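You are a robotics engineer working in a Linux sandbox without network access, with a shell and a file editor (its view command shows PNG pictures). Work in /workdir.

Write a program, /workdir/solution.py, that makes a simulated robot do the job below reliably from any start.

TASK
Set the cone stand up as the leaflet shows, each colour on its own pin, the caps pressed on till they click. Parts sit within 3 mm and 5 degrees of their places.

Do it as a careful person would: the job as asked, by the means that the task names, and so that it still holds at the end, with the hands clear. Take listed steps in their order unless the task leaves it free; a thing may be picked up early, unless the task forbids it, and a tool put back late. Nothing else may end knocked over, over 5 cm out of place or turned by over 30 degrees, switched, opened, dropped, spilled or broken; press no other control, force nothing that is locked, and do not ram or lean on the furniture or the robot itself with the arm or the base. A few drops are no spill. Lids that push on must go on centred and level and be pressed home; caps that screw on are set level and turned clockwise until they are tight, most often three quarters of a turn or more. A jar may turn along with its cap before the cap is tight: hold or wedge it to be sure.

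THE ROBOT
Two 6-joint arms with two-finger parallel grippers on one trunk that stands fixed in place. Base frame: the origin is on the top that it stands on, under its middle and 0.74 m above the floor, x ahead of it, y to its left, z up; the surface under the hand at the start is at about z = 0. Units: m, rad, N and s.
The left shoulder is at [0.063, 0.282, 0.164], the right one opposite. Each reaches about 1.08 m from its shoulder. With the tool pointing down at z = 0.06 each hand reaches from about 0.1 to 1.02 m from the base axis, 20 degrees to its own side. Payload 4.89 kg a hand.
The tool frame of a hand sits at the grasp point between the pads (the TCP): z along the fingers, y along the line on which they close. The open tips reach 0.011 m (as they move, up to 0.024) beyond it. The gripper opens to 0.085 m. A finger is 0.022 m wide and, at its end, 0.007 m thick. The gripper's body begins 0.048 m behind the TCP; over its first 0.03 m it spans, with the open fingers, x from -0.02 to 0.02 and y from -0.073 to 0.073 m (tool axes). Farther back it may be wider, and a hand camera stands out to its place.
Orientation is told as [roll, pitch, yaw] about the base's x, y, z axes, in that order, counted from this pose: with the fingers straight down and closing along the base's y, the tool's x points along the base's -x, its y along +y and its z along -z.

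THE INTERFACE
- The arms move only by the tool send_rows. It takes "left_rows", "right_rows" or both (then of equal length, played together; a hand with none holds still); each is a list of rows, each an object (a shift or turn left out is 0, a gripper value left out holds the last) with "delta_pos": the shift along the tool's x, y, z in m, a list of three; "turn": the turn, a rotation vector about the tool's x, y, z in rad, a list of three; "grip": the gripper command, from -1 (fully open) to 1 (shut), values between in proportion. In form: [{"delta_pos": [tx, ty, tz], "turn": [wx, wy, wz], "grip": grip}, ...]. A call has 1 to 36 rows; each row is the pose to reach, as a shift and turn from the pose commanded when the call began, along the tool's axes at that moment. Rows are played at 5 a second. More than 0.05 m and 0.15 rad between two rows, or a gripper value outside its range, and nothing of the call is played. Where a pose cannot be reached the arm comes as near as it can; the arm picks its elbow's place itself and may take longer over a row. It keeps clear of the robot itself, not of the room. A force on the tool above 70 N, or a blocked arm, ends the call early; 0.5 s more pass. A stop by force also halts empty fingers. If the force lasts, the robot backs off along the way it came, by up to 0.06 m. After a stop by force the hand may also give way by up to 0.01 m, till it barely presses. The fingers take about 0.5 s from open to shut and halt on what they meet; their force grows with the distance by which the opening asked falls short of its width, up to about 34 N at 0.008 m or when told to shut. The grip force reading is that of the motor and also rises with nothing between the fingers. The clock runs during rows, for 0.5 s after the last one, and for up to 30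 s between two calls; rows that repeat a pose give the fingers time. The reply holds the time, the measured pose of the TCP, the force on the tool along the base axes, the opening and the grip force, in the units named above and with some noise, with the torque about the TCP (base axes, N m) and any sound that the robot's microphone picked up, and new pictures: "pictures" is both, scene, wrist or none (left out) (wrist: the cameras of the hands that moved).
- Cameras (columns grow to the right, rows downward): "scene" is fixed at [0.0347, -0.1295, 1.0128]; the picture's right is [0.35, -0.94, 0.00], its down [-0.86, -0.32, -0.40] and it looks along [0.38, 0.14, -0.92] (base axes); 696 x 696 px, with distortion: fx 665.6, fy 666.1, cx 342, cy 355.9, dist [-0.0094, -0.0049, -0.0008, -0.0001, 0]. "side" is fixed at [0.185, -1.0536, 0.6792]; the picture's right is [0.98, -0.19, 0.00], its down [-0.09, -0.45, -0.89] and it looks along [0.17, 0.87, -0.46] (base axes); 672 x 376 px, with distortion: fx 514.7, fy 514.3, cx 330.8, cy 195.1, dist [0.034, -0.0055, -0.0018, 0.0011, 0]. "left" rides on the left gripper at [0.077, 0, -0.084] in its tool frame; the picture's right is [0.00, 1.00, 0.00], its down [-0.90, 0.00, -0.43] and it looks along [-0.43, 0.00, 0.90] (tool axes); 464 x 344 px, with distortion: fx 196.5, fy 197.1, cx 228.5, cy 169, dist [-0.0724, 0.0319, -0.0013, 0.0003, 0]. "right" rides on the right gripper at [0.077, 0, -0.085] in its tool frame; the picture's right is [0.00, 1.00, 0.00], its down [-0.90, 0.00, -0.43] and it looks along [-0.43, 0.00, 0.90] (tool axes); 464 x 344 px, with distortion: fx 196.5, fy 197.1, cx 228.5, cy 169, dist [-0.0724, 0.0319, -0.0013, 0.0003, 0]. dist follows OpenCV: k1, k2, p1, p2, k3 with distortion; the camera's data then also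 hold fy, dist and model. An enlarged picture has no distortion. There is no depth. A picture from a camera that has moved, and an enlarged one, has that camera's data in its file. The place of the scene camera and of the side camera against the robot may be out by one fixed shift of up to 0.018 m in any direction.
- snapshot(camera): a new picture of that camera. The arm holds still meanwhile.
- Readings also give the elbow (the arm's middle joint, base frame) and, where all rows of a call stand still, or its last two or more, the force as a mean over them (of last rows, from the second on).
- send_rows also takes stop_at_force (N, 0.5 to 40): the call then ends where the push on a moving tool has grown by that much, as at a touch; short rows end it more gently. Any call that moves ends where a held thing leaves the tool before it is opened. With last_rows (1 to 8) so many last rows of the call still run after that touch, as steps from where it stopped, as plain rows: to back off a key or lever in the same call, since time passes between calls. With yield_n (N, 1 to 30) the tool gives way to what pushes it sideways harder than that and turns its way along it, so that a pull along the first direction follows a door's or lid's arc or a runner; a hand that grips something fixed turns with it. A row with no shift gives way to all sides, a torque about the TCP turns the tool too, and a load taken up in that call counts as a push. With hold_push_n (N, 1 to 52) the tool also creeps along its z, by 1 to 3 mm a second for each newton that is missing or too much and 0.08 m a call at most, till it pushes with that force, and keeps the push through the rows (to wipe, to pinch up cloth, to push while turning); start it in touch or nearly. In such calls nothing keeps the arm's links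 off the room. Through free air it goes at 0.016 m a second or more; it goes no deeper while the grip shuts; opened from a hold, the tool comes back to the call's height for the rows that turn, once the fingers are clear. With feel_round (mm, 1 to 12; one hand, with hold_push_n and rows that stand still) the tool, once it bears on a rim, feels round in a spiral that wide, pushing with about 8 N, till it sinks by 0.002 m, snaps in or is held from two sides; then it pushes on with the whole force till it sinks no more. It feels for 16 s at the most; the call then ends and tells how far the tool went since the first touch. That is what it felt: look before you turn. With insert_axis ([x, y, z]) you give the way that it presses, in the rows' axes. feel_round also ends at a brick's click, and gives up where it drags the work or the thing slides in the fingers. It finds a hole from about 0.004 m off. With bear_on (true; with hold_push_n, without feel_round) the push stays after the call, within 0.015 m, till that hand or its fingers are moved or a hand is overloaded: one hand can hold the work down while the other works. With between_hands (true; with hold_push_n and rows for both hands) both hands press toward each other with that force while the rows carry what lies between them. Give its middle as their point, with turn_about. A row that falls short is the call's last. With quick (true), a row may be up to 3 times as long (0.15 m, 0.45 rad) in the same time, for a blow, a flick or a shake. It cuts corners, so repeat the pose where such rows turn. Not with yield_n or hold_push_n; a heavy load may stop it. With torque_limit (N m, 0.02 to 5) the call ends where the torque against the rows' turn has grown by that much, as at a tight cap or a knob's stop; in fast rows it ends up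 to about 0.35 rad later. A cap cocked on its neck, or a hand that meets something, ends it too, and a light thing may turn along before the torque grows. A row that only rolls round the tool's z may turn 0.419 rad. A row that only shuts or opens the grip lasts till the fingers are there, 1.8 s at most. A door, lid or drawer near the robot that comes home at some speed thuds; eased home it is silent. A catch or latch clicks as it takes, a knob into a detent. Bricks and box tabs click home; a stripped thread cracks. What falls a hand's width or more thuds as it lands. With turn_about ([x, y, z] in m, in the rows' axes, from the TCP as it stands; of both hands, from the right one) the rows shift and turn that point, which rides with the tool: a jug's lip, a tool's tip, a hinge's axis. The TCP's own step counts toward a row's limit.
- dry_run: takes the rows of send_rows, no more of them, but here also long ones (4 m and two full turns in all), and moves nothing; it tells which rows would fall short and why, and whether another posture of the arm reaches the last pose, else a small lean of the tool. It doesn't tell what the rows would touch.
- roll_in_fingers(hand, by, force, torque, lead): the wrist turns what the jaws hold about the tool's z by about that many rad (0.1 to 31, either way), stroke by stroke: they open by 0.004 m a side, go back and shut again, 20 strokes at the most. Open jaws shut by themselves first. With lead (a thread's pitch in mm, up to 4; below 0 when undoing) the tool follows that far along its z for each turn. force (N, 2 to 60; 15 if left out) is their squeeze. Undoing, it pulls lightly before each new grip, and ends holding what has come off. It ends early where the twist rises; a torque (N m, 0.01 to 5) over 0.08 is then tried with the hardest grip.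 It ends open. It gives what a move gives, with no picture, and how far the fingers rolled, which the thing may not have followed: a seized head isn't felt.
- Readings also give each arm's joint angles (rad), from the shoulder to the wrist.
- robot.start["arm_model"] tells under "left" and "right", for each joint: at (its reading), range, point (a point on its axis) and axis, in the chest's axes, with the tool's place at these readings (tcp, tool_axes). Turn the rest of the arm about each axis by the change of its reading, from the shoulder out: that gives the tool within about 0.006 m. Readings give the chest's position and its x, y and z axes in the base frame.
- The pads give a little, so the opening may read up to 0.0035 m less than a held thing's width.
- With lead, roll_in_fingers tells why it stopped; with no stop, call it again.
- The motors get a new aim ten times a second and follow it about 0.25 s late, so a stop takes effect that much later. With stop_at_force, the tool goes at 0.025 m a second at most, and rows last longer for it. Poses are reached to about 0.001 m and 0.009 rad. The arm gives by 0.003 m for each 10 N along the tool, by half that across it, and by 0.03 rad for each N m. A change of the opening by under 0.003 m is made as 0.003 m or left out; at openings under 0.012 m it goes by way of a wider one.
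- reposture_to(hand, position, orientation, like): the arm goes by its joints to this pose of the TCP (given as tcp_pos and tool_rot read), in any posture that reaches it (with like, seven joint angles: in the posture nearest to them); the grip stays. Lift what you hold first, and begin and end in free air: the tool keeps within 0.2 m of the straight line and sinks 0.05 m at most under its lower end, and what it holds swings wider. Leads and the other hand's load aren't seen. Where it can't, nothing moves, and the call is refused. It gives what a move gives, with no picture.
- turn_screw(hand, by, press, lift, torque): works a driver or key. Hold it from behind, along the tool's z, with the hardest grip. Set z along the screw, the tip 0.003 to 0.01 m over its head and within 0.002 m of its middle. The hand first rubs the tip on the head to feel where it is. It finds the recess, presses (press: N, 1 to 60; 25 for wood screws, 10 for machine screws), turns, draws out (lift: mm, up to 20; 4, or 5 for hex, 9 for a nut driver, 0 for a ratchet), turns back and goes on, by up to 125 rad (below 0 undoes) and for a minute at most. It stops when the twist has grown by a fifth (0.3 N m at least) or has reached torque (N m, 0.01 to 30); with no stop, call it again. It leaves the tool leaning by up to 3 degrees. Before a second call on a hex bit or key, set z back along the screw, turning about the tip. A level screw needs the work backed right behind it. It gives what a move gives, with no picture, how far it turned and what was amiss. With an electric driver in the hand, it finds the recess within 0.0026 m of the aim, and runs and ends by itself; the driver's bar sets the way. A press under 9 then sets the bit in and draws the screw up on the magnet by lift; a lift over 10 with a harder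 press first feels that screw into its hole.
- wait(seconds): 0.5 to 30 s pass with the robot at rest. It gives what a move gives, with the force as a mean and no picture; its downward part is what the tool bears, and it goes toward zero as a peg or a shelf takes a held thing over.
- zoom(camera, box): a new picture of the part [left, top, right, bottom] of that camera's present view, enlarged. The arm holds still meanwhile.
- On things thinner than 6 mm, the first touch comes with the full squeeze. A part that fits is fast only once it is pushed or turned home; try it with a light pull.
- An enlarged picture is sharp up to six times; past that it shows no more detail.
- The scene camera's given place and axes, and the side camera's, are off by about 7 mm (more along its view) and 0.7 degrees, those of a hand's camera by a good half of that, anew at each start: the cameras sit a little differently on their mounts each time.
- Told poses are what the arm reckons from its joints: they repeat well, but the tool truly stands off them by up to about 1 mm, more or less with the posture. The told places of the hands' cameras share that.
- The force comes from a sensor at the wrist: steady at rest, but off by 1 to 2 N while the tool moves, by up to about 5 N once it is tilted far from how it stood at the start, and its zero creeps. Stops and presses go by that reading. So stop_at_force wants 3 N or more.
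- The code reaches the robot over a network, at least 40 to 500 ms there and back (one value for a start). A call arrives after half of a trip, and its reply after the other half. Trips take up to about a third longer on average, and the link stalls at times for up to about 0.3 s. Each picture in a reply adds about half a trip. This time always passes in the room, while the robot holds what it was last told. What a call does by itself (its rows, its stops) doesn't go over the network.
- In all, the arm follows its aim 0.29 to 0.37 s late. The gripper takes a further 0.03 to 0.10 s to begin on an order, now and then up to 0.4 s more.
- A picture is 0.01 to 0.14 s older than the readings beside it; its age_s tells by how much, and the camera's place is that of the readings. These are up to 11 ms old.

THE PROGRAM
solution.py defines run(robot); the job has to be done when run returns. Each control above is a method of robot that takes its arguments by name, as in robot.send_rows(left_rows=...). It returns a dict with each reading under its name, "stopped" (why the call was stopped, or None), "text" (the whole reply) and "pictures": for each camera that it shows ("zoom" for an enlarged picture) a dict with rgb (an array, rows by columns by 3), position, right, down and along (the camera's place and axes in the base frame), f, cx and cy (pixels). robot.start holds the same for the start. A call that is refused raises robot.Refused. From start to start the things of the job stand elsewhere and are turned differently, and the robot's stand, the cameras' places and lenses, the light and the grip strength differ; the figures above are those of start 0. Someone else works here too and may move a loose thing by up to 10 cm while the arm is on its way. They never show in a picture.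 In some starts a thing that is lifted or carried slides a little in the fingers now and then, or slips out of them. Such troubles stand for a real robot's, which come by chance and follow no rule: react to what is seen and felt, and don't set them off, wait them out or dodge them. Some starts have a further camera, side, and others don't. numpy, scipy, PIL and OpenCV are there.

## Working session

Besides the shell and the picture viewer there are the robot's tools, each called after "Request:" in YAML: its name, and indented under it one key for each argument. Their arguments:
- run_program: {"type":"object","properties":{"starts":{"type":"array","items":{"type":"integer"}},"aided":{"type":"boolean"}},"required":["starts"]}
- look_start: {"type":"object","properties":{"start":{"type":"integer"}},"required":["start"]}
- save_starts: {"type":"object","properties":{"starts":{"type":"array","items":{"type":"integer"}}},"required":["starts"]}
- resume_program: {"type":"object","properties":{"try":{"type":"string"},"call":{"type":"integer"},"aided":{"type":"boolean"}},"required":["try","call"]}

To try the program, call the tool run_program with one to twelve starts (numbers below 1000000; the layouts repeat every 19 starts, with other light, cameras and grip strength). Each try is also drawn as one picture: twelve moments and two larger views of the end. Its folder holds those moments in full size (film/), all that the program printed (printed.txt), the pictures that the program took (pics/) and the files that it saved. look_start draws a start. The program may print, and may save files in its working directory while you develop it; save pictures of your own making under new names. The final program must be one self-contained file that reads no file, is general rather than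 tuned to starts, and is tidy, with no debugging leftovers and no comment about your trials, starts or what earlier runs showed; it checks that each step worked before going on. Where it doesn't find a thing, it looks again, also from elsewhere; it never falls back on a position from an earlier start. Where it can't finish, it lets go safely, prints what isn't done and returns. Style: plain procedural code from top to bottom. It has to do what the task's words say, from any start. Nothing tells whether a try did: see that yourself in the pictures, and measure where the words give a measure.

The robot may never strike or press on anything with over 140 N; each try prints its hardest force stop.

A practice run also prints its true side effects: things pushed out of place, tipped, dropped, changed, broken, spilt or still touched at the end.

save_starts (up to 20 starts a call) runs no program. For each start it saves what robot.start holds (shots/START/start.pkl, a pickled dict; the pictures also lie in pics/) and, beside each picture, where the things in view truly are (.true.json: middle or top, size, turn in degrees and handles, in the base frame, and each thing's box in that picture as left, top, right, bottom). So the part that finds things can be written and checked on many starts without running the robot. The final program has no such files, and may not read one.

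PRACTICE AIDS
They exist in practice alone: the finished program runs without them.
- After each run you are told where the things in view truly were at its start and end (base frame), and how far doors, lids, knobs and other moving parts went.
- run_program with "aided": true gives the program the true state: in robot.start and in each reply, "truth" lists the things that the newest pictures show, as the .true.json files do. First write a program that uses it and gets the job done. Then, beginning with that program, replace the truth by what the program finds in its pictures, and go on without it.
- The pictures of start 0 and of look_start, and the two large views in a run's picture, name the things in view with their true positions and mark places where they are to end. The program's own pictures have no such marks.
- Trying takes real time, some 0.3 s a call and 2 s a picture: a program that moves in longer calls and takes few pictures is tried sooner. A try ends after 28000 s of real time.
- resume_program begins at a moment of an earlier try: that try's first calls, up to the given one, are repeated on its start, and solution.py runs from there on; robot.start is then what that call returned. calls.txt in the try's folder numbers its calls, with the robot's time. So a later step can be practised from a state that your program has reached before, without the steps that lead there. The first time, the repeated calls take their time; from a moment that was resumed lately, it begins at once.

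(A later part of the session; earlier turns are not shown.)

```bash
cd /workdir && cat src/60_looking* src/65_planning*; cat dev/wrapper.py
```

```text
# ---------------------------------------------------------------- looking

def camera_at(position, yaw, lean):
    """The tool pose that puts the hand's camera at a position."""
    rotation = tool_rotation(yaw, lean)
    return pose(position - rotation @ CAMERA_MOUNT[:3, 3], rotation)


def view_of(point, yaw, lean, distance):
    """The tool pose from which the hand's camera sees a point clear of the fingers."""
    sight = tool_rotation(yaw, lean) @ CAMERA_MOUNT[:3, :3] @ unit(np.array([0, -0.15, 1]))
    return camera_at(point - distance * sight, yaw, lean)


def look_from(job, hand, point, yaws, leans, distance):
    """Takes a hand to the safest of some views of a point; tells whether it got to one."""
    views = np.array([view_of(point, yaw, np.radians(lean), distance) for yaw in yaws for lean in leans])
    costs = prospects(job, hand, views[:, None])
    return any(costs[index] < BLOCKED and go_to(job, hand, [views[index]]) for index in np.argsort(costs)[:3])


def overview(job):
    """Pictures of the whole table from high above it."""
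    pictures = []
    for hand in HANDS:
        rise(job, hand, max(0.0, 0.39 - tool(job, hand)[2, 3]))
        glide(job, hand, pose((0.42, 0.29 * SIDE[hand], 0.42), TOOL_DOWN))
    for hand in HANDS:
        for x, y, yaw, lean in ((0.38, 0.27, 0, -5), (0.36, 0.27, 0, 25), (0.32, 0.05, -30, 25), (0.40, 0.05, 0, -5)):
            glide(job, hand, camera_at((x, y * SIDE[hand], 0.5), np.radians(yaw * SIDE[hand]), np.radians(lean)))
            pictures.append(photograph(job, hand))
        glide(job, hand, pose((0.42, 0.29 * SIDE[hand], 0.42), TOOL_DOWN))
    return pictures


def calibrate(job, pictures):
    """Finds where the cameras truly sit on their hands from their pictures of the base."""
    base = job["base"]
    for hand in HANDS:
        own = [picture for picture in pictures if picture["hand"] == hand]
        if own:
            at = hunt(job, base, own, base["pose"], ON_TABLE, 0.006, 4)[0]
            for reach in (0.006, 0.002):
                at = fit(job, base, own, at, ON_TABLE, reach, calibrate=True)[0]
            set_pose(job, base, at)


def calibrate_closely(job, hand):
    pictures = []
    for yaw, lean in ((-2.1, 10), (-0.7, -20), (0.7, 15), (2.1, -15), (0, 30)):
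        yaws = yaw - 0.5 * SIDE[hand] + np.array([0, -0.3, 0.3])
        if look_from(job, hand, middle_of(job["base"]) + 0.02 * UP, yaws, (lean, lean / 2), 0.3):
            pictures.append(portrait(job, hand, job["base"]))
    calibrate(job, pictures)


def take_stock(job, pictures):
    for part in job["parts"]:
        if part["pose"] is None:
            part["pose"] = search(job, part, pictures)
    find_clutter(job, pictures)


def survey(job):
    """Finds the walls, the parts and what else stands about, and calibrates the cameras."""
    base = job["base"]
    pictures = overview(job)
    find_walls(job, pictures)
    base["pose"] = search(job, base, pictures)
    for x, y in itertools.product((0.3, 0.5), (0.0, 0.25, -0.25)):
        if base["pose"] is None:
            pictures += views_round(job, np.array([x, y, 0]), 0.5)
            base["pose"] = search(job, base, pictures)
    if base["pose"] is None:
        raise Setback("the base is not to be seen")
    calibrate(job, pictures)
    take_stock(job, pictures)
    if look_from(job, "right", np.array([0.36, -0.5, 0]), (0, 0.5, -0.5), (10, 20), 0.52):
        pictures.append(photograph(job, "right"))
        find_clutter(job, pictures)
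    for hand in HANDS:
        calibrate_closely(job, hand)
    take_stock(job, pictures)


def measure(job, part, pictures, freedom=ON_TABLE, reach=0.003, tries=6, enough=0.8, least=0.65):
    """Refines a part's pose in pictures; tells whether at least some share of its edges was there."""
    at, support = hunt(job, part, pictures, part["pose"], freedom, reach, tries, enough)
    if support > least:
        set_pose(job, part, at)
    return support > least


def eye_of(job, hand):
    return (tool(job, hand) @ CAMERA_MOUNT @ job["camera_fix"][hand])[:3, 3]


def swing_tip(job, mast, tip):
    """Notes that the held mast runs from between the pads to a point."""
    old, axis = mast["pose"][:3, 3], mast["pose"][:3, 2]
    pads = old + axis * (axis @ (place(tool(job, mast["hand"]), (0, 0, 0.013)) - old))
    set_pose(job, mast, pose(tip, aligning(axis, unit(pads - tip)) @ mast["pose"][:3, :3]))


def measure_tip(job, mast):
    """Finds in which direction the held mast's lower end is seen; its distance is only told by touch.

    The mast is pictured against three backgrounds. It ends at the first edge across it that any of them shows.
    """
    hand, here, pictures = mast["hand"], tool(job, mast["hand"]), []
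    for height in (0.036, 0.018, 0.0):
        play(job, hand, line(tool(job, hand), shifted(here, height * UP)))
        pictures.append(photograph(job, hand, mast["pose"][:3, 3], 0.04))
    last, along = pictures[-1], mast["pose"][:3, 2]
    pictures = [dict(last, smooth=picture["smooth"]) for picture in pictures]
    axes = np.c_[np.cross(here[:3, 1], along), here[:3, 1], along]
    freedom = block_diag(axes * (0, 0.0015, 0), axes * (0.015, 0.004, 0.01))
    measure(job, mast, pictures, freedom, tries=12, least=0.4)

    facing = max(place(mast["pose"], 0.006 * np.array([(1, 0, 0), (0, 1, 0), (-1, 0, 0), (0, -1, 0)])),
                 key=lambda point: point @ here[:3, 0])
    (end, inner), depths = project(job, last, [facing, facing + 0.01 * along])
    outward, offsets = unit(end - inner), np.arange(-140.0, 160.0)
    bands = np.vstack([profiles(picture, end[None], outward[None], offsets, 10) for picture in pictures])
    slopes = np.linalg.norm(bands[:, 2:] - bands[:, :-2], axis=2).max(axis=0)
    first = np.argmax(slopes > 9)
    beyond = offsets[first + 1 + slopes[first:first + 6].argmax()] * depths[0] / last["f"]
    swing_tip(job, mast, mast["pose"][:3, 3] + beyond * camera_pose(job, last)[:3, :2] @ outward)
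    return measure(job, mast, pictures, freedom, 0.001, least=0.4)


def measure_body(job, part):
    hand = part["hand"]
    axes = tool(job, hand)[:3, :3]
    firm = block_diag(axes * (0.001, 0.002, 0.001), axes * (0.015, 0.015, 0.015))
    at, support = hunt(job, part, [portrait(job, hand, part, 0.008)], part["pose"], firm, 0.002, 4)
    if support > 0.76:
        set_pose(job, part, at)
        return True
    loose = block_diag(axes * (0.005, 0.002, 0.007), axes * (0.04, 0.12, 0.04))
    return measure(job, part, [portrait(job, hand, part, 0.025)], loose, 0.003, 60)


def measure_load(job, part):
    """Finds how a part sits between the pads, where it may have slid or swivelled; else it is to be set down."""
    if not (measure_tip if part["kind"] == "mast" else measure_body)(job, part):
        part["direct"] = False
        raise Setback(f"the {name_of(part)} cannot be made out in the fingers")


def refresh(job, pictures):
    """Drops what is known of loose parts that pictures show to be gone; tells whether there were any."""
    gone = False
    for part in known(job):
        if not part["hand"] and not part["seat"] and part["kind"] not in ("base", "leaflet"):
            alike, seen = likeness(job, part, pictures, part["pose"])
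            if seen > 0.8 and alike < 0.3:
                lose(part)
                gone = True
    return gone


def views_round(job, point, distance, part=None):
    """Pictures of a place from two sides, by a hand that is free: wide ones, or of one part."""
    pictures = []
    for hand in sorted(HANDS, key=lambda hand: np.linalg.norm(job["feet"][hand] + (0.3, 0, 0) - point)):
        if len(pictures) < 2 and not load_of(job, hand):
            set_opening(job, hand, FULLY_OPEN)
            first = job["random"].uniform(-1.6, -0.6)
            for yaw in (first, first + 2.0):
                if look_from(job, hand, point, yaw + np.linspace(-0.6, 0.6, 5), (-10, 10), distance):
                    pictures.append(portrait(job, hand, part, 0.03) if part else photograph(job, hand))
    return pictures


def relocate(job, part, hints=()):
    """Looks for a part that is not where it was: first round that place, then all over the table."""
    part["sought"] = True
    near = part["last_seen"] if part["last_seen"] is not None else TABLE_MIDDLE
    spots = [np.array([x, y, 0.0]) for x in (0.15, 0.45) for y in (-0.4, -0.15, 0.1, 0.35)]
    pictures, ruled_out = [], []
    for spot in [near * (1, 1, 0)] + sorted(spots, key=lambda spot: np.linalg.norm(spot - near)):
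        pictures = views_round(job, spot, 0.42) + pictures[:2]
        if not pictures:
            continue
        refresh(job, pictures[:2])
        rough = part["pose"] = search(job, part, pictures, spot, 0.35, True, hints, ruled_out)
        if rough is not None:
            ruled_out.append(middle_of(part))
            close = views_round(job, middle_of(part), 0.3, part)
            part["pose"] = search(job, part, close + pictures[:1], middle_of(part), 0.05, True, [*hints, rough])
            if part["pose"] is not None:
                return
    raise Setback(f"the {name_of(part)} is not to be seen")


def relocate_base(job):
    """Looks for the base, with all that is fitted to it, round the place where it was."""
    base = job["base"]
    for _ in range(3):
        pictures = views_round(job, middle_of(base), 0.45)
        at = search(job, base, pictures, middle_of(base), 0.16, hints=[base["pose"]]) if pictures else None
        if at is not None:
            return set_pose(job, base, at)
    raise Setback("the base is not to be seen")


# ---------------------------------------------------------------- choosing hand and grip

# The height of a part's underside once it is home, and how far it travels on its pin or in its socket.
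SEAT_HEIGHTS = {"holder": 0.018, "cone": 0.0222, "cap": 0.1352, "mast": 0.018, "guide": 0.243}
TRAVELS = {"holder": 0.128, "cone": 0.124, "cap": 0.011, "mast": 0.040, "guide": 0.025}
HOVER = 0.025
CLEAR_OF_PINS = 0.17
DRAG = 0.06

# How much wider than a part the fingers open to take it, to leave it at its seat, and to leave it on the table.
PICK_ROOM, SEAT_ROOM, TABLE_ROOM = 0.02, 0.012, 0.016
TABLE_MIDDLE = np.array([0.33, 0.0, 0.0])


def both_ways(*grips):
    return [(sign * lean, *rest) for lean, *rest in grips for sign in (1, -1)]


# Ways to hold a part: the hand's lean and yaw on it in degrees, the height of the pads on its axis,
# their overlap and the width between them in mm, and a penalty. The later ones suit fallen parts.
GRIPS = {
    "holder": [(25, 0, 33, 11, 37, 0), (35, 0, 33, 11, 37, 0.15), (45, 0, 30, 11, 38, 0.3),
               (-45, 0, 30, 11, 38, 0.8), (-58, 0, 28, 11, 38, 1.0)]
              + both_ways((0, 0, 30, 11, 37, 1), (80, 0, 23, 11, 39, 1.5), (105, 0, 23, 11, 39, 1.5),
                          (135, 0, 6, 11, 50, 2), (160, 0, 6, 11, 50, 2.2)),
    "cone": [(0, 0, 85, 11, 46, 0)]
            + both_ways((20, 0, 85, 11, 46, 0.2), (45, 0, 68, 11, 50, 0.4), (58, 0, 65, 11, 50, 0.7),
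                        (75, 0, 62, 11, 51, 1.2), (96, 0, 58, 11, 52, 1.5), (115, 0, 50, 11, 54, 2),
                        (145, 0, 30, 11, 58, 2.5), (90, 0, 90, 11, 45, 2.5), (90, 0, 20, 11, 58, 2.5),
                        (60, 0, 109, 8, 22, 3)),
    "cap": [(0, 0, 6, 11, 32, 0)]
           + both_ways((20, 0, 6, 11, 32, 0.3), (45, 0, 6, 9, 32, 0.8), (58, 0, 6, 9, 32, 1.2),
                       (90, 0, 7, 9, 32, 2), (135, 0, 6, 9, 32, 2), (150, 0, 6, 9, 32, 2.2), (175, 0, 6, 9, 32, 2.5)),
    "mast": [(-45, 0, 130, 11, 12, 0), (-45, 0, 150, 11, 12, 0.1), (-45, 0, 170, 11, 12, 0.2),
             (-55, 0, 135, 11, 12, 0.15), (-35, 0, 135, 11, 12, 0.15), (-65, 0, 115, 11, 12, 2),
             (-45, 0, 195, 11, 12, 2.5)],
    "guide": [(0, 0, 28, 11, 25, 0), (20, 0, 28, 11, 25, 0.2), (-20, 0, 28, 11, 25, 0.3)]
             + both_ways((45, 0, 28, 11, 25, 0.8), (55, 90, -1, 0, 25, 1.4), (70, 90, 5, 7, 25, 1.2),
                         (90, 90, 10, 10, 25, 1), (135, 90, 8, 7, 25, 2), (175, 90, 8, 11, 25, 2.5)),
}


def seat_pose(job, seat):
    return job["base"]["pose"] @ pose((*seat["spot"], SEAT_HEIGHTS[seat["kind"]]))


def column(at, height):
    """Poses straight down to a pose."""
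    return np.array([shifted(at, share * height * UP) for share in (1, 0.8, 0.6, 0.4, 0.2, 0.1, 0)])


def from_above(at):
    """Whether a tool pose comes down on the table with its fingers roughly side by side."""
    return abs(at[2, 1]) < 0.55 and at[2, 2] < -0.45


def pad_height(at, opening):
    """How high the lowest corner of the fingertips is."""
    reach = opening / 2 + 0.007
    return place(at, [(x, y, finger_tip(opening)) for x in (-0.011, 0.011) for y in (-reach, reach)])[:, 2].min()


def floor_under(job, part):
    """The height of what a part lies on: the base's plate or the table."""
    spot = place(inverse(job["base"]["pose"]), middle_of(part) * (1, 1, 0) + 0.009 * UP)
    return PLATE_TOP * (distance_to(MODELS["base"][:1], spot) < 0)


def pick_height(job, part):
    return 0.15 if floor_under(job, part) else 0.1


def fingers_pass(part, at, opening):
    """Whether open fingers get past a part on their way straight down to a pose."""
    pads = hand_spheres(opening)[:12]
    path = place(at, pads[:, :3]) + np.arange(0, 0.06, 0.005)[:, None, None] * UP
    return np.all(distance_to(part["model"], place(inverse(part["pose"]), path)) > pads[:, 3])


def grasps(job, part, lean, yaw, height, overlap, width):
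    """Tool poses that take a part where it is with one grip, each with the part's matching turn."""
    width, opening = width / 1000, width / 1000 + PICK_ROOM
    grip = (pose((0, 0, height / 1000), tool_rotation(*np.radians([yaw, lean])))
            @ pose((0, 0, overlap / 1000 - finger_tip(width))))
    for symmetry in symmetries(part["kind"]):
        at = part["pose"] @ symmetry @ grip
        lift = max(0.0, floor_under(job, part) + 0.0015 - min(pad_height(at, width), pad_height(at, opening)))
        at = shifted(at, lift * UP)
        if from_above(at) and lift * abs(at[2, 1]) < 0.003 and fingers_pass(part, at, opening):
            yield at, symmetry


def retreat_from(kind, at):
    """Where the open hand goes from a seat: upward, or backward where it lies flat or has the part above it."""
    if kind != "mast" and at[2, 2] < -0.3:
        return shifted(at, (TRAVELS[kind] + HOVER) * UP)
    return at @ pose((0, 0, -0.05))


def seat_options(job, part, hand, grip, width, seat):
    """Ways to bring a part in a grip to its seat, best first: risk, its turn there, and the tool's run."""
    kind, home = part["kind"], seat_pose(job, seat)
    turns = [symmetry for symmetry in symmetries(kind) if symmetry[2, 2] > 0]
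    height = max(TRAVELS[kind] + HOVER, CLEAR_OF_PINS - home[2, 3])
    runs = np.array([column(home @ symmetry @ inverse(grip), height) for symmetry in turns])
    visited = np.insert(runs, -1, [retreat_from(kind, run[-1]) for run in runs], axis=1)
    costs = prospects(job, hand, visited, hand_spheres(width + SEAT_ROOM, part, grip), [part], "stand")
    costs += BLOCKED * (runs[:, 0, 2, 2] > 0.2)
    if kind == "mast":
        socket = place(home, [(x, y, TRAVELS[kind]) for x in (-0.01, 0.01) for y in (-0.01, 0.01)])
        for index, other in itertools.product(range(len(runs)), known(job, [part])):
            back = inverse(other["pose"])
            if other["seat"]:
                eye = place(back @ runs[index, 3], CAMERA_MOUNT[:3, 3])
                costs[index] += 3 * hidden_by(other["model"], eye, place(back, socket), 0.003).any()
    return [(costs[index], turns[index], runs[index]) for index in np.argsort(costs) if costs[index] < BLOCKED]


def free_spots(job, part):
    """A few places on the table with room all round, not far from a part."""
    spots = np.array(list(itertools.product(np.arange(0.15, 0.6, 0.025), np.arange(-0.35, 0.4, 0.025), [0.015])))
    room = np.min([job["clutter"].query(spots)[0], (job["walls"] - spots[:, :2]).min(axis=1) - 0.05]
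                  + [np.linalg.norm(spots - foot, axis=1) - 0.17 for foot in job["feet"].values()]
                  + [model_gaps(other["model"], other["pose"], spots[:, None], np.zeros(1))
                     for other in known(job, [part])], axis=0)
    merit = room.clip(None, 0.11) - 0.08 * np.linalg.norm(spots[:, :2] - middle_of(part)[:2], axis=1)
    chosen = []
    for spot in spots[np.argsort(-merit)]:
        if len(chosen) < 4 and all(np.linalg.norm(spot - other) > 0.08 for other in chosen):
            chosen.append(spot)
    return chosen


def table_options(job, part, hand, grip, width):
    """Ways to set a part in a grip down, upright if it can be: risk, its pose there, and the tool's run."""
    rests = [(rest @ flat_pose(0, 0, flip), 0) for rest in RESTS[part["kind"]] for flip in (0, np.pi)]
    rests.append((resting(part["kind"], TOOL_DOWN @ grip[:3, :3]), 30))
    goals, penalties, spots = [], [], free_spots(job, part)
    for rest, penalty in rests:
        held = rest @ inverse(grip)
        drop = max(0.0, 0.0005 - pad_height(held, width))
        if from_above(held) and drop < 0.02:
            goals += [flat_pose(*spot[:2], yaw, drop) @ rest for spot in spots for yaw in TWELVE_WAYS]
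            penalties += [penalty + 5 * (1 - rest[2, 2]) + 4 * abs(held[2, 1]) + 2000 * drop] * 12 * len(spots)
    if not goals:
        return []
    runs = np.array([column(goal @ inverse(grip), 0.08) for goal in goals])
    costs = prospects(job, hand, runs, hand_spheres(width + TABLE_ROOM, part, grip), [part], "table") + penalties
    return [(costs[index], goals[index], runs[index]) for index in np.argsort(costs) if costs[index] < BLOCKED]


def pick_plans(job, part, seat):
    """Ways to take a part, best first: straight to its seat, or else to set it down the better way up."""
    picks = []
    for hand, (*grip, penalty) in itertools.product(HANDS, GRIPS[part["kind"]]):
        options, width = list(grasps(job, part, *grip)), grip[-1] / 1000
        if options:
            runs = np.array([column(at, pick_height(job, part)) for at, _ in options])
            costs = prospects(job, hand, runs, hand_spheres(width + PICK_ROOM), [part], "table")
            costs += penalty + 4 * np.abs(runs[:, 0, 2, 1]) + job["random"].uniform(0, 0.02 + 0.15 * seat["steps"], len(costs))
            best = [{"cost": costs[index], "hand": hand, "run": runs[index], "turn": options[index][1], "width": width}
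                    for index in np.argsort(costs)[:3] if costs[index] < BLOCKED]
            picks += [best] if best else []
    plans = []
    for direct in (True, False):
        for best in picks:
            hand, width = best[0]["hand"], best[0]["width"]
            grip = inverse(best[0]["run"][-1]) @ part["pose"] @ best[0]["turn"]
            onward = (seat_options(job, part, hand, grip, width, seat) if direct
                      else table_options(job, part, hand, grip, width))
            plans += [dict(plan, cost=plan["cost"] + cost + 4 * (not direct), direct=direct)
                      for plan in best for cost, *_ in onward[:1]]
        if plans and min(plan["cost"] for plan in plans) < 5:
            break
    return sorted(plans, key=lambda plan: plan["cost"])


def pulls(job, part):
    """Level shifts along which a part is free to slide, those that end in the open first."""
    points, rated = outline(part, part["pose"]) + 0.002 * UP, []
    for yaw in np.arange(24) * np.pi / 12:
        shift = DRAG * np.array([np.cos(yaw), np.sin(yaw), 0])
        path = points + np.linspace(0, 1, 9)[:, None, None] * shift
        room = np.minimum(room_round(job, part, path), job["clutter"].query(path)[0].min(axis=1))
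        raised = path[-1] * (1, 1, 0) + 0.06 * UP
        merit = np.mean(room_round(job, part, raised[:, None]).clip(0, 0.1)) + 10 * min(0, room.min() + 0.002)
        rated.append((merit - 0.1 * np.linalg.norm(middle_of(part) + shift - TABLE_MIDDLE), shift))
    return sorted(rated, key=lambda entry: -entry[0])


def drag_plans(job, part):
    """Ways to press shut fingertips on a part and pull it into the open, best first: cost, hand, run."""
    axis = place(part["pose"], np.array(LOAD_SPHERES[part["kind"]])[:, :3] / 1000)
    plans, own, random = [], hand_spheres(0), job["random"]
    own[:12, 3] -= 0.002  # The fingertips feel their way, so they may brush what stands beside the part.
    for merit, shift in pulls(job, part)[:4]:
        runs, penalties = [], []
        for _ in range(1200):
            spot = random.choice(axis) + random.normal(0, 0.004, 3)
            plumb = spot * (1, 1, 0) + np.outer(np.arange(0.2, 0, -0.001), UP)
            yaw, lean, aside = random.uniform((0, 0.1, -0.005), (2 * np.pi, 1.1, 0.005))
            for point in plumb[distance_to(part["model"], place(inverse(part["pose"]), plumb)) < -0.002][:1]:
                at = pose(point + 0.002 * UP, tool_rotation(yaw, lean)) @ pose((0.011, aside, -finger_tip(0)))
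                runs.append(np.vstack([column(at, 0.12), [shifted(at, shift / 4), shifted(at, shift)]]))
                penalties.append(lean + 15 * np.linalg.norm((point - middle_of(part))[:2]) + 60 * abs(aside))
        for hand in HANDS if runs else ():
            costs = prospects(job, hand, np.array(runs), own, [part], "table") + penalties - 100 * merit
            plans += [(costs[index], hand, runs[index]) for index in np.argsort(costs)[:2] if costs[index] < BLOCKED / 2]
    return sorted(plans, key=lambda plan: plan[0])




# ================================================================ DEV ONLY
import pickle as _pickle, time as _time, traceback as _tb, sys as _sys
np.set_printoptions(precision=1, suppress=True, linewidth=200)
_LOG = open("dev.log", "w"); _SHOTS = []; _JOB = {}; _T0 = _time.time()
def _log(*a):
    j = _JOB.get("job"); print(f"[{_JOB.get('n',0)}|{j['state']['clock'] if j else 0:.0f}]", *a, file=_LOG, flush=True)
def _d(a, b, part=None):
    p = MIDDLES[part["kind"]] * 0 if part else np.zeros(3)
    return f"{(place(b,p)-place(a,p))*1e3}mm {turn_vector(b[:3,:3]@a[:3,:3].T)*1e3}mrad"
def _draw(job, part, pic, at, text):
    im = np.ascontiguousarray(pic["rgb"].clip(0, 255).astype(np.uint8))
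    for u in visible_edges(job, pic, part, at)[1]: cv2.circle(im, (int(u[0] * 8), int(u[1] * 8)), 6, (0, 255, 0), -1, cv2.LINE_AA, 3)
    cv2.putText(im, f"{len(_SHOTS)} {text}", (4, 16), 0, 0.5, (255, 0, 255), 1, cv2.LINE_AA)
    _SHOTS.append(cv2.imencode(".jpg", im[:, :, ::-1], [1, 88])[1])
def _slim(job):
    j = {k: v for k, v in job.items() if k not in ("robot", "lenses", "state")}
    j["state"] = {k: v for k, v in job["state"].items() if k != "pictures"}
    j["lenses"] = {h: {k: (v if k != "rgb" else v[:, :, :0]) for k, v in job["lenses"][h].items()} for h in HANDS}
    return j
def _pack(pics):
    return [{k: (v if k != "rgb" else ((p["smooth"] / 22) ** 2 - 10).clip(0, 255).astype(np.uint8) if p is not pics[-1] and v is pics[-1]["rgb"] else v.astype(np.uint8)) for k, v in p.items() if k not in ("smooth", "colours", "robot", "free")} for p in pics]
_CASES = []
def _case(name, job, part, pics, *a):
    import zlib
    _CASES.append((name, len(_SHOTS), zlib.compress(_pickle.dumps((_slim(job), part, _pack(pics), a)), 1)))
class _Robot:
    def __init__(s, r): s._r = r; s.start = r.start; s.Refused = r.Refused
    def __getattr__(s, name):
        def call(**kw):
            _JOB["n"] = _JOB.get("n", 0) + 1
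            r = getattr(s._r, name)(**kw)
            if name == "dry_run":
                if "fall short" in r["text"]: _log("DRY", r["text"][:150].replace("\n", " | "))
            else:
                h = "left" if "left_rows" in kw else "right"
                if r.get("heard") or (r.get("stopped") and "as much as was asked" not in r["stopped"]):
                    _log("  reply", str(r.get("stopped"))[:90], r.get("heard"), r.get(h + "_force"), r.get(h + "_tcp_pos"), r.get(h + "_gripper_width"))
            if r.get("truth"): _JOB["truth"] = r["truth"]
            return r
        return call
def _wrap(name, before=None, after=None):
    if name not in globals(): return
    f = globals()[name]
    def g(*a, **k):
        m = before(*a, **k) if before else None
        try: r = f(*a, **k)
        except Setback as e:
            if not getattr(e, "seen", 0): _log("SETBACK in", name, e); e.seen = 1
            raise
        if after: after(m, r, *a, **k)
        return r
    globals()[name] = g
_fit0 = fit
def fit(job, part, pictures, start, *a, **k):
    r = _fit0(job, part, pictures, start, *a, **k); _JOB["fit"] = r; _JOB["fits"] = _JOB.get("fits", 0) + 1; return r
def _h0(job, part, pics, start, *a, **k):
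    if _JOB.get("quiet"): return
    _JOB["fits"] = 0; _case("hunt", job, part, pics, start, *a)
def _h1(m, r, job, part, pics, start, *a, **k):
    if _JOB.get("quiet"): return
    ax = tool(job, part["hand"])[:3, :3] if part["hand"] else np.eye(3)
    rel = (inverse(job['base']['pose']) @ r[0])
    _log(f"  m#{len(_SHOTS)}", part["kind"] + "*" * bool(part["hand"]), f"{r[1]:.2f}/{_JOB['fits']}", ax.T @ (r[0][:3, 3] - start[:3, 3]) * 1e3, (ax.T @ turn_vector(r[0][:3, :3] @ start[:3, :3].T) * 1e3).round().astype(int),
         f"B{rel[:3, 3] * 1e3}" if not part["hand"] and rel[2, 3] > 0.012 and abs(rel[0, 3]) < 0.13 and abs(rel[1, 3]) < 0.07 else "")
    for p in pics: _draw(job, part, p, r[0], f"{name_of(part)} {r[1]:.2f}")
_wrap("hunt", _h0, _h1)
def _quiet(name):
    f = globals()[name]
    def g(*a, **k):
        _JOB["quiet"] = _JOB.get("quiet", 0) + 1
        try: return f(*a, **k)
        finally: _JOB["quiet"] -= 1
    globals()[name] = g
_quiet("search"); _quiet("calibrate")
def _s1(m, r, job, part, pics, *a, **k):
    if r is None or len(pics) < 8: _log(f"  search #{len(_SHOTS)}", name_of(part), None if r is None else f"{middle_of(part, r) * 1e3} up {r[2,2]:.2f}")
    if len(pics) < 8:
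        for p in pics: _draw(job, part, p, r if r is not None else pose((0, 0, -9)), "search " + name_of(part))
_wrap("search", lambda job, part, pics, *a, **k: _case("search", job, part, pics, a, k) if len(pics) < 8 else None, _s1)
_wrap("calibrate", None, lambda m, r, job, pics: _log("calib", len(pics), f"sup {_JOB['fit'][1]:.2f}", *[_d(pose(), job["camera_fix"][h]) for h in HANDS], job["base"]["pose"][:3, 3] * 1e3))
_wrap("advance", lambda job, seat: seat["steps"] or _log("FILL", seat["kind"], seat["colour"], seat["spot"] * 1e3, f"real {_time.time() - _T0:.0f}s"))
_wrap("pick_plans", None, lambda m, r, job, part, *a: any(part is p for p in job["parts"]) and _log("  plans", middle_of(part) * 1e3, [f"{p['cost']:.2f} {p['hand']} {np.degrees(angle_between(p['run'][0][:3, 2], -UP)):.0f} {p['direct']}" for p in r[:1]]))
_wrap("go_to", None, lambda m, r, job, hand, tools: r or _log("  NO WAY", hand, tools[0][:3, 3] * 1e3))
_wrap("travel", None, lambda m, r, job, hand, goal, *a: r or _log("  no route", hand, goal[:3, 3] * 1e3))
def _f1(m, r, job, hand, depth, step, force, *a):
    p = load_of(job, hand)
    if p and depth > 0: _log(f"  down {depth*1e3:.1f} stop={r} F={job['state'][hand + '_force']} B{(inverse(job['base']['pose']) @ p['pose'])[:3, 3] * 1e3}")
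_wrap("feel_down", None, _f1)
for _n in ("pick", "insert", "set_down", "measure_load", "relocate", "survey", "glide", "play"): _wrap(_n)
_wrap("new_job", None, lambda m, r, *a: _JOB.update(job=r))
_wrap("swing_tip", lambda job, part, tip: _log("  swing", (tip - part["pose"][:3, 3]) * 1e3))
_wrap("drag_plans", None, lambda m, r, job, part: _log("  DRAG", name_of(part), middle_of(part) * 1e3, [f"{c:.1f} {h} lean {np.degrees(angle_between(run[0][:3, 2], -UP)):.0f} {(run[-1, :3, 3] - run[-3, :3, 3]) * 1e3}" for c, h, run in r[:1]]))
_wrap("press", lambda job, part, seat: _log("  PRESS"))
_wrap("lose", lambda part: _log("  LOSE", name_of(part), middle_of(part) * 1e3))
_wrap("set_down", lambda job, part: _log("  SET DOWN", name_of(part)))
#EXTRA
_run0 = run
def run(robot):
    try: _run0(_Robot(robot))
    except Exception:
        _log(_tb.format_exc()); print(_tb.format_exc()[-600:])
    finally:
        _log("END", f"real {_time.time() - _T0:.0f}s")
        _pickle.dump({"shots": _SHOTS, "cases": _CASES, "job": _slim(_JOB["job"])}, open("log.pkl", "wb"))
```

```bash
cd /workdir && ls runs/026_start83 | head -20; wc -l runs/026_start83/dev.log; grep -n "SETBACK\|trying again\|Setback" runs/026_start83/dev.log | head -40
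```

```text
calls.txt
dev.log
film
film.png
log.pkl
pics
printed.txt
solution.py
481 runs/026_start83/dev.log
47:[173|298] SETBACK in pick the holder is not where it was
100:[358|616] SETBACK in measure_load the yellow cone cannot be made out in the fingers
106:[371|667] SETBACK in travel the left arm was held up
108:[374|670] SETBACK in travel the left arm was held up
116:[414|760] SETBACK in travel the left arm was held up
149:[512|902] SETBACK in pick something has been moved
182:[682|1150] SETBACK in insert the cap does not go in
205:[760|1308] SETBACK in pick something has been moved
213:[801|1391] SETBACK in pick the cap is not where it was
281:[1084|1806] SETBACK in insert the guide does not go in
297:[1152|1928] SETBACK in insert the mast is not where it was
337:[1303|2283] SETBACK in insert the mast is not where it was
358:[1389|2488] SETBACK in insert the base had to be looked for
367:[1420|2530] SETBACK in insert the base had to be looked for
424:[1593|2732] SETBACK in insert the mast does not go in
460:[1728|2956] SETBACK in insert the mast is not where it was
468:[1768|3014] SETBACK in insert the mast is not where it was
```

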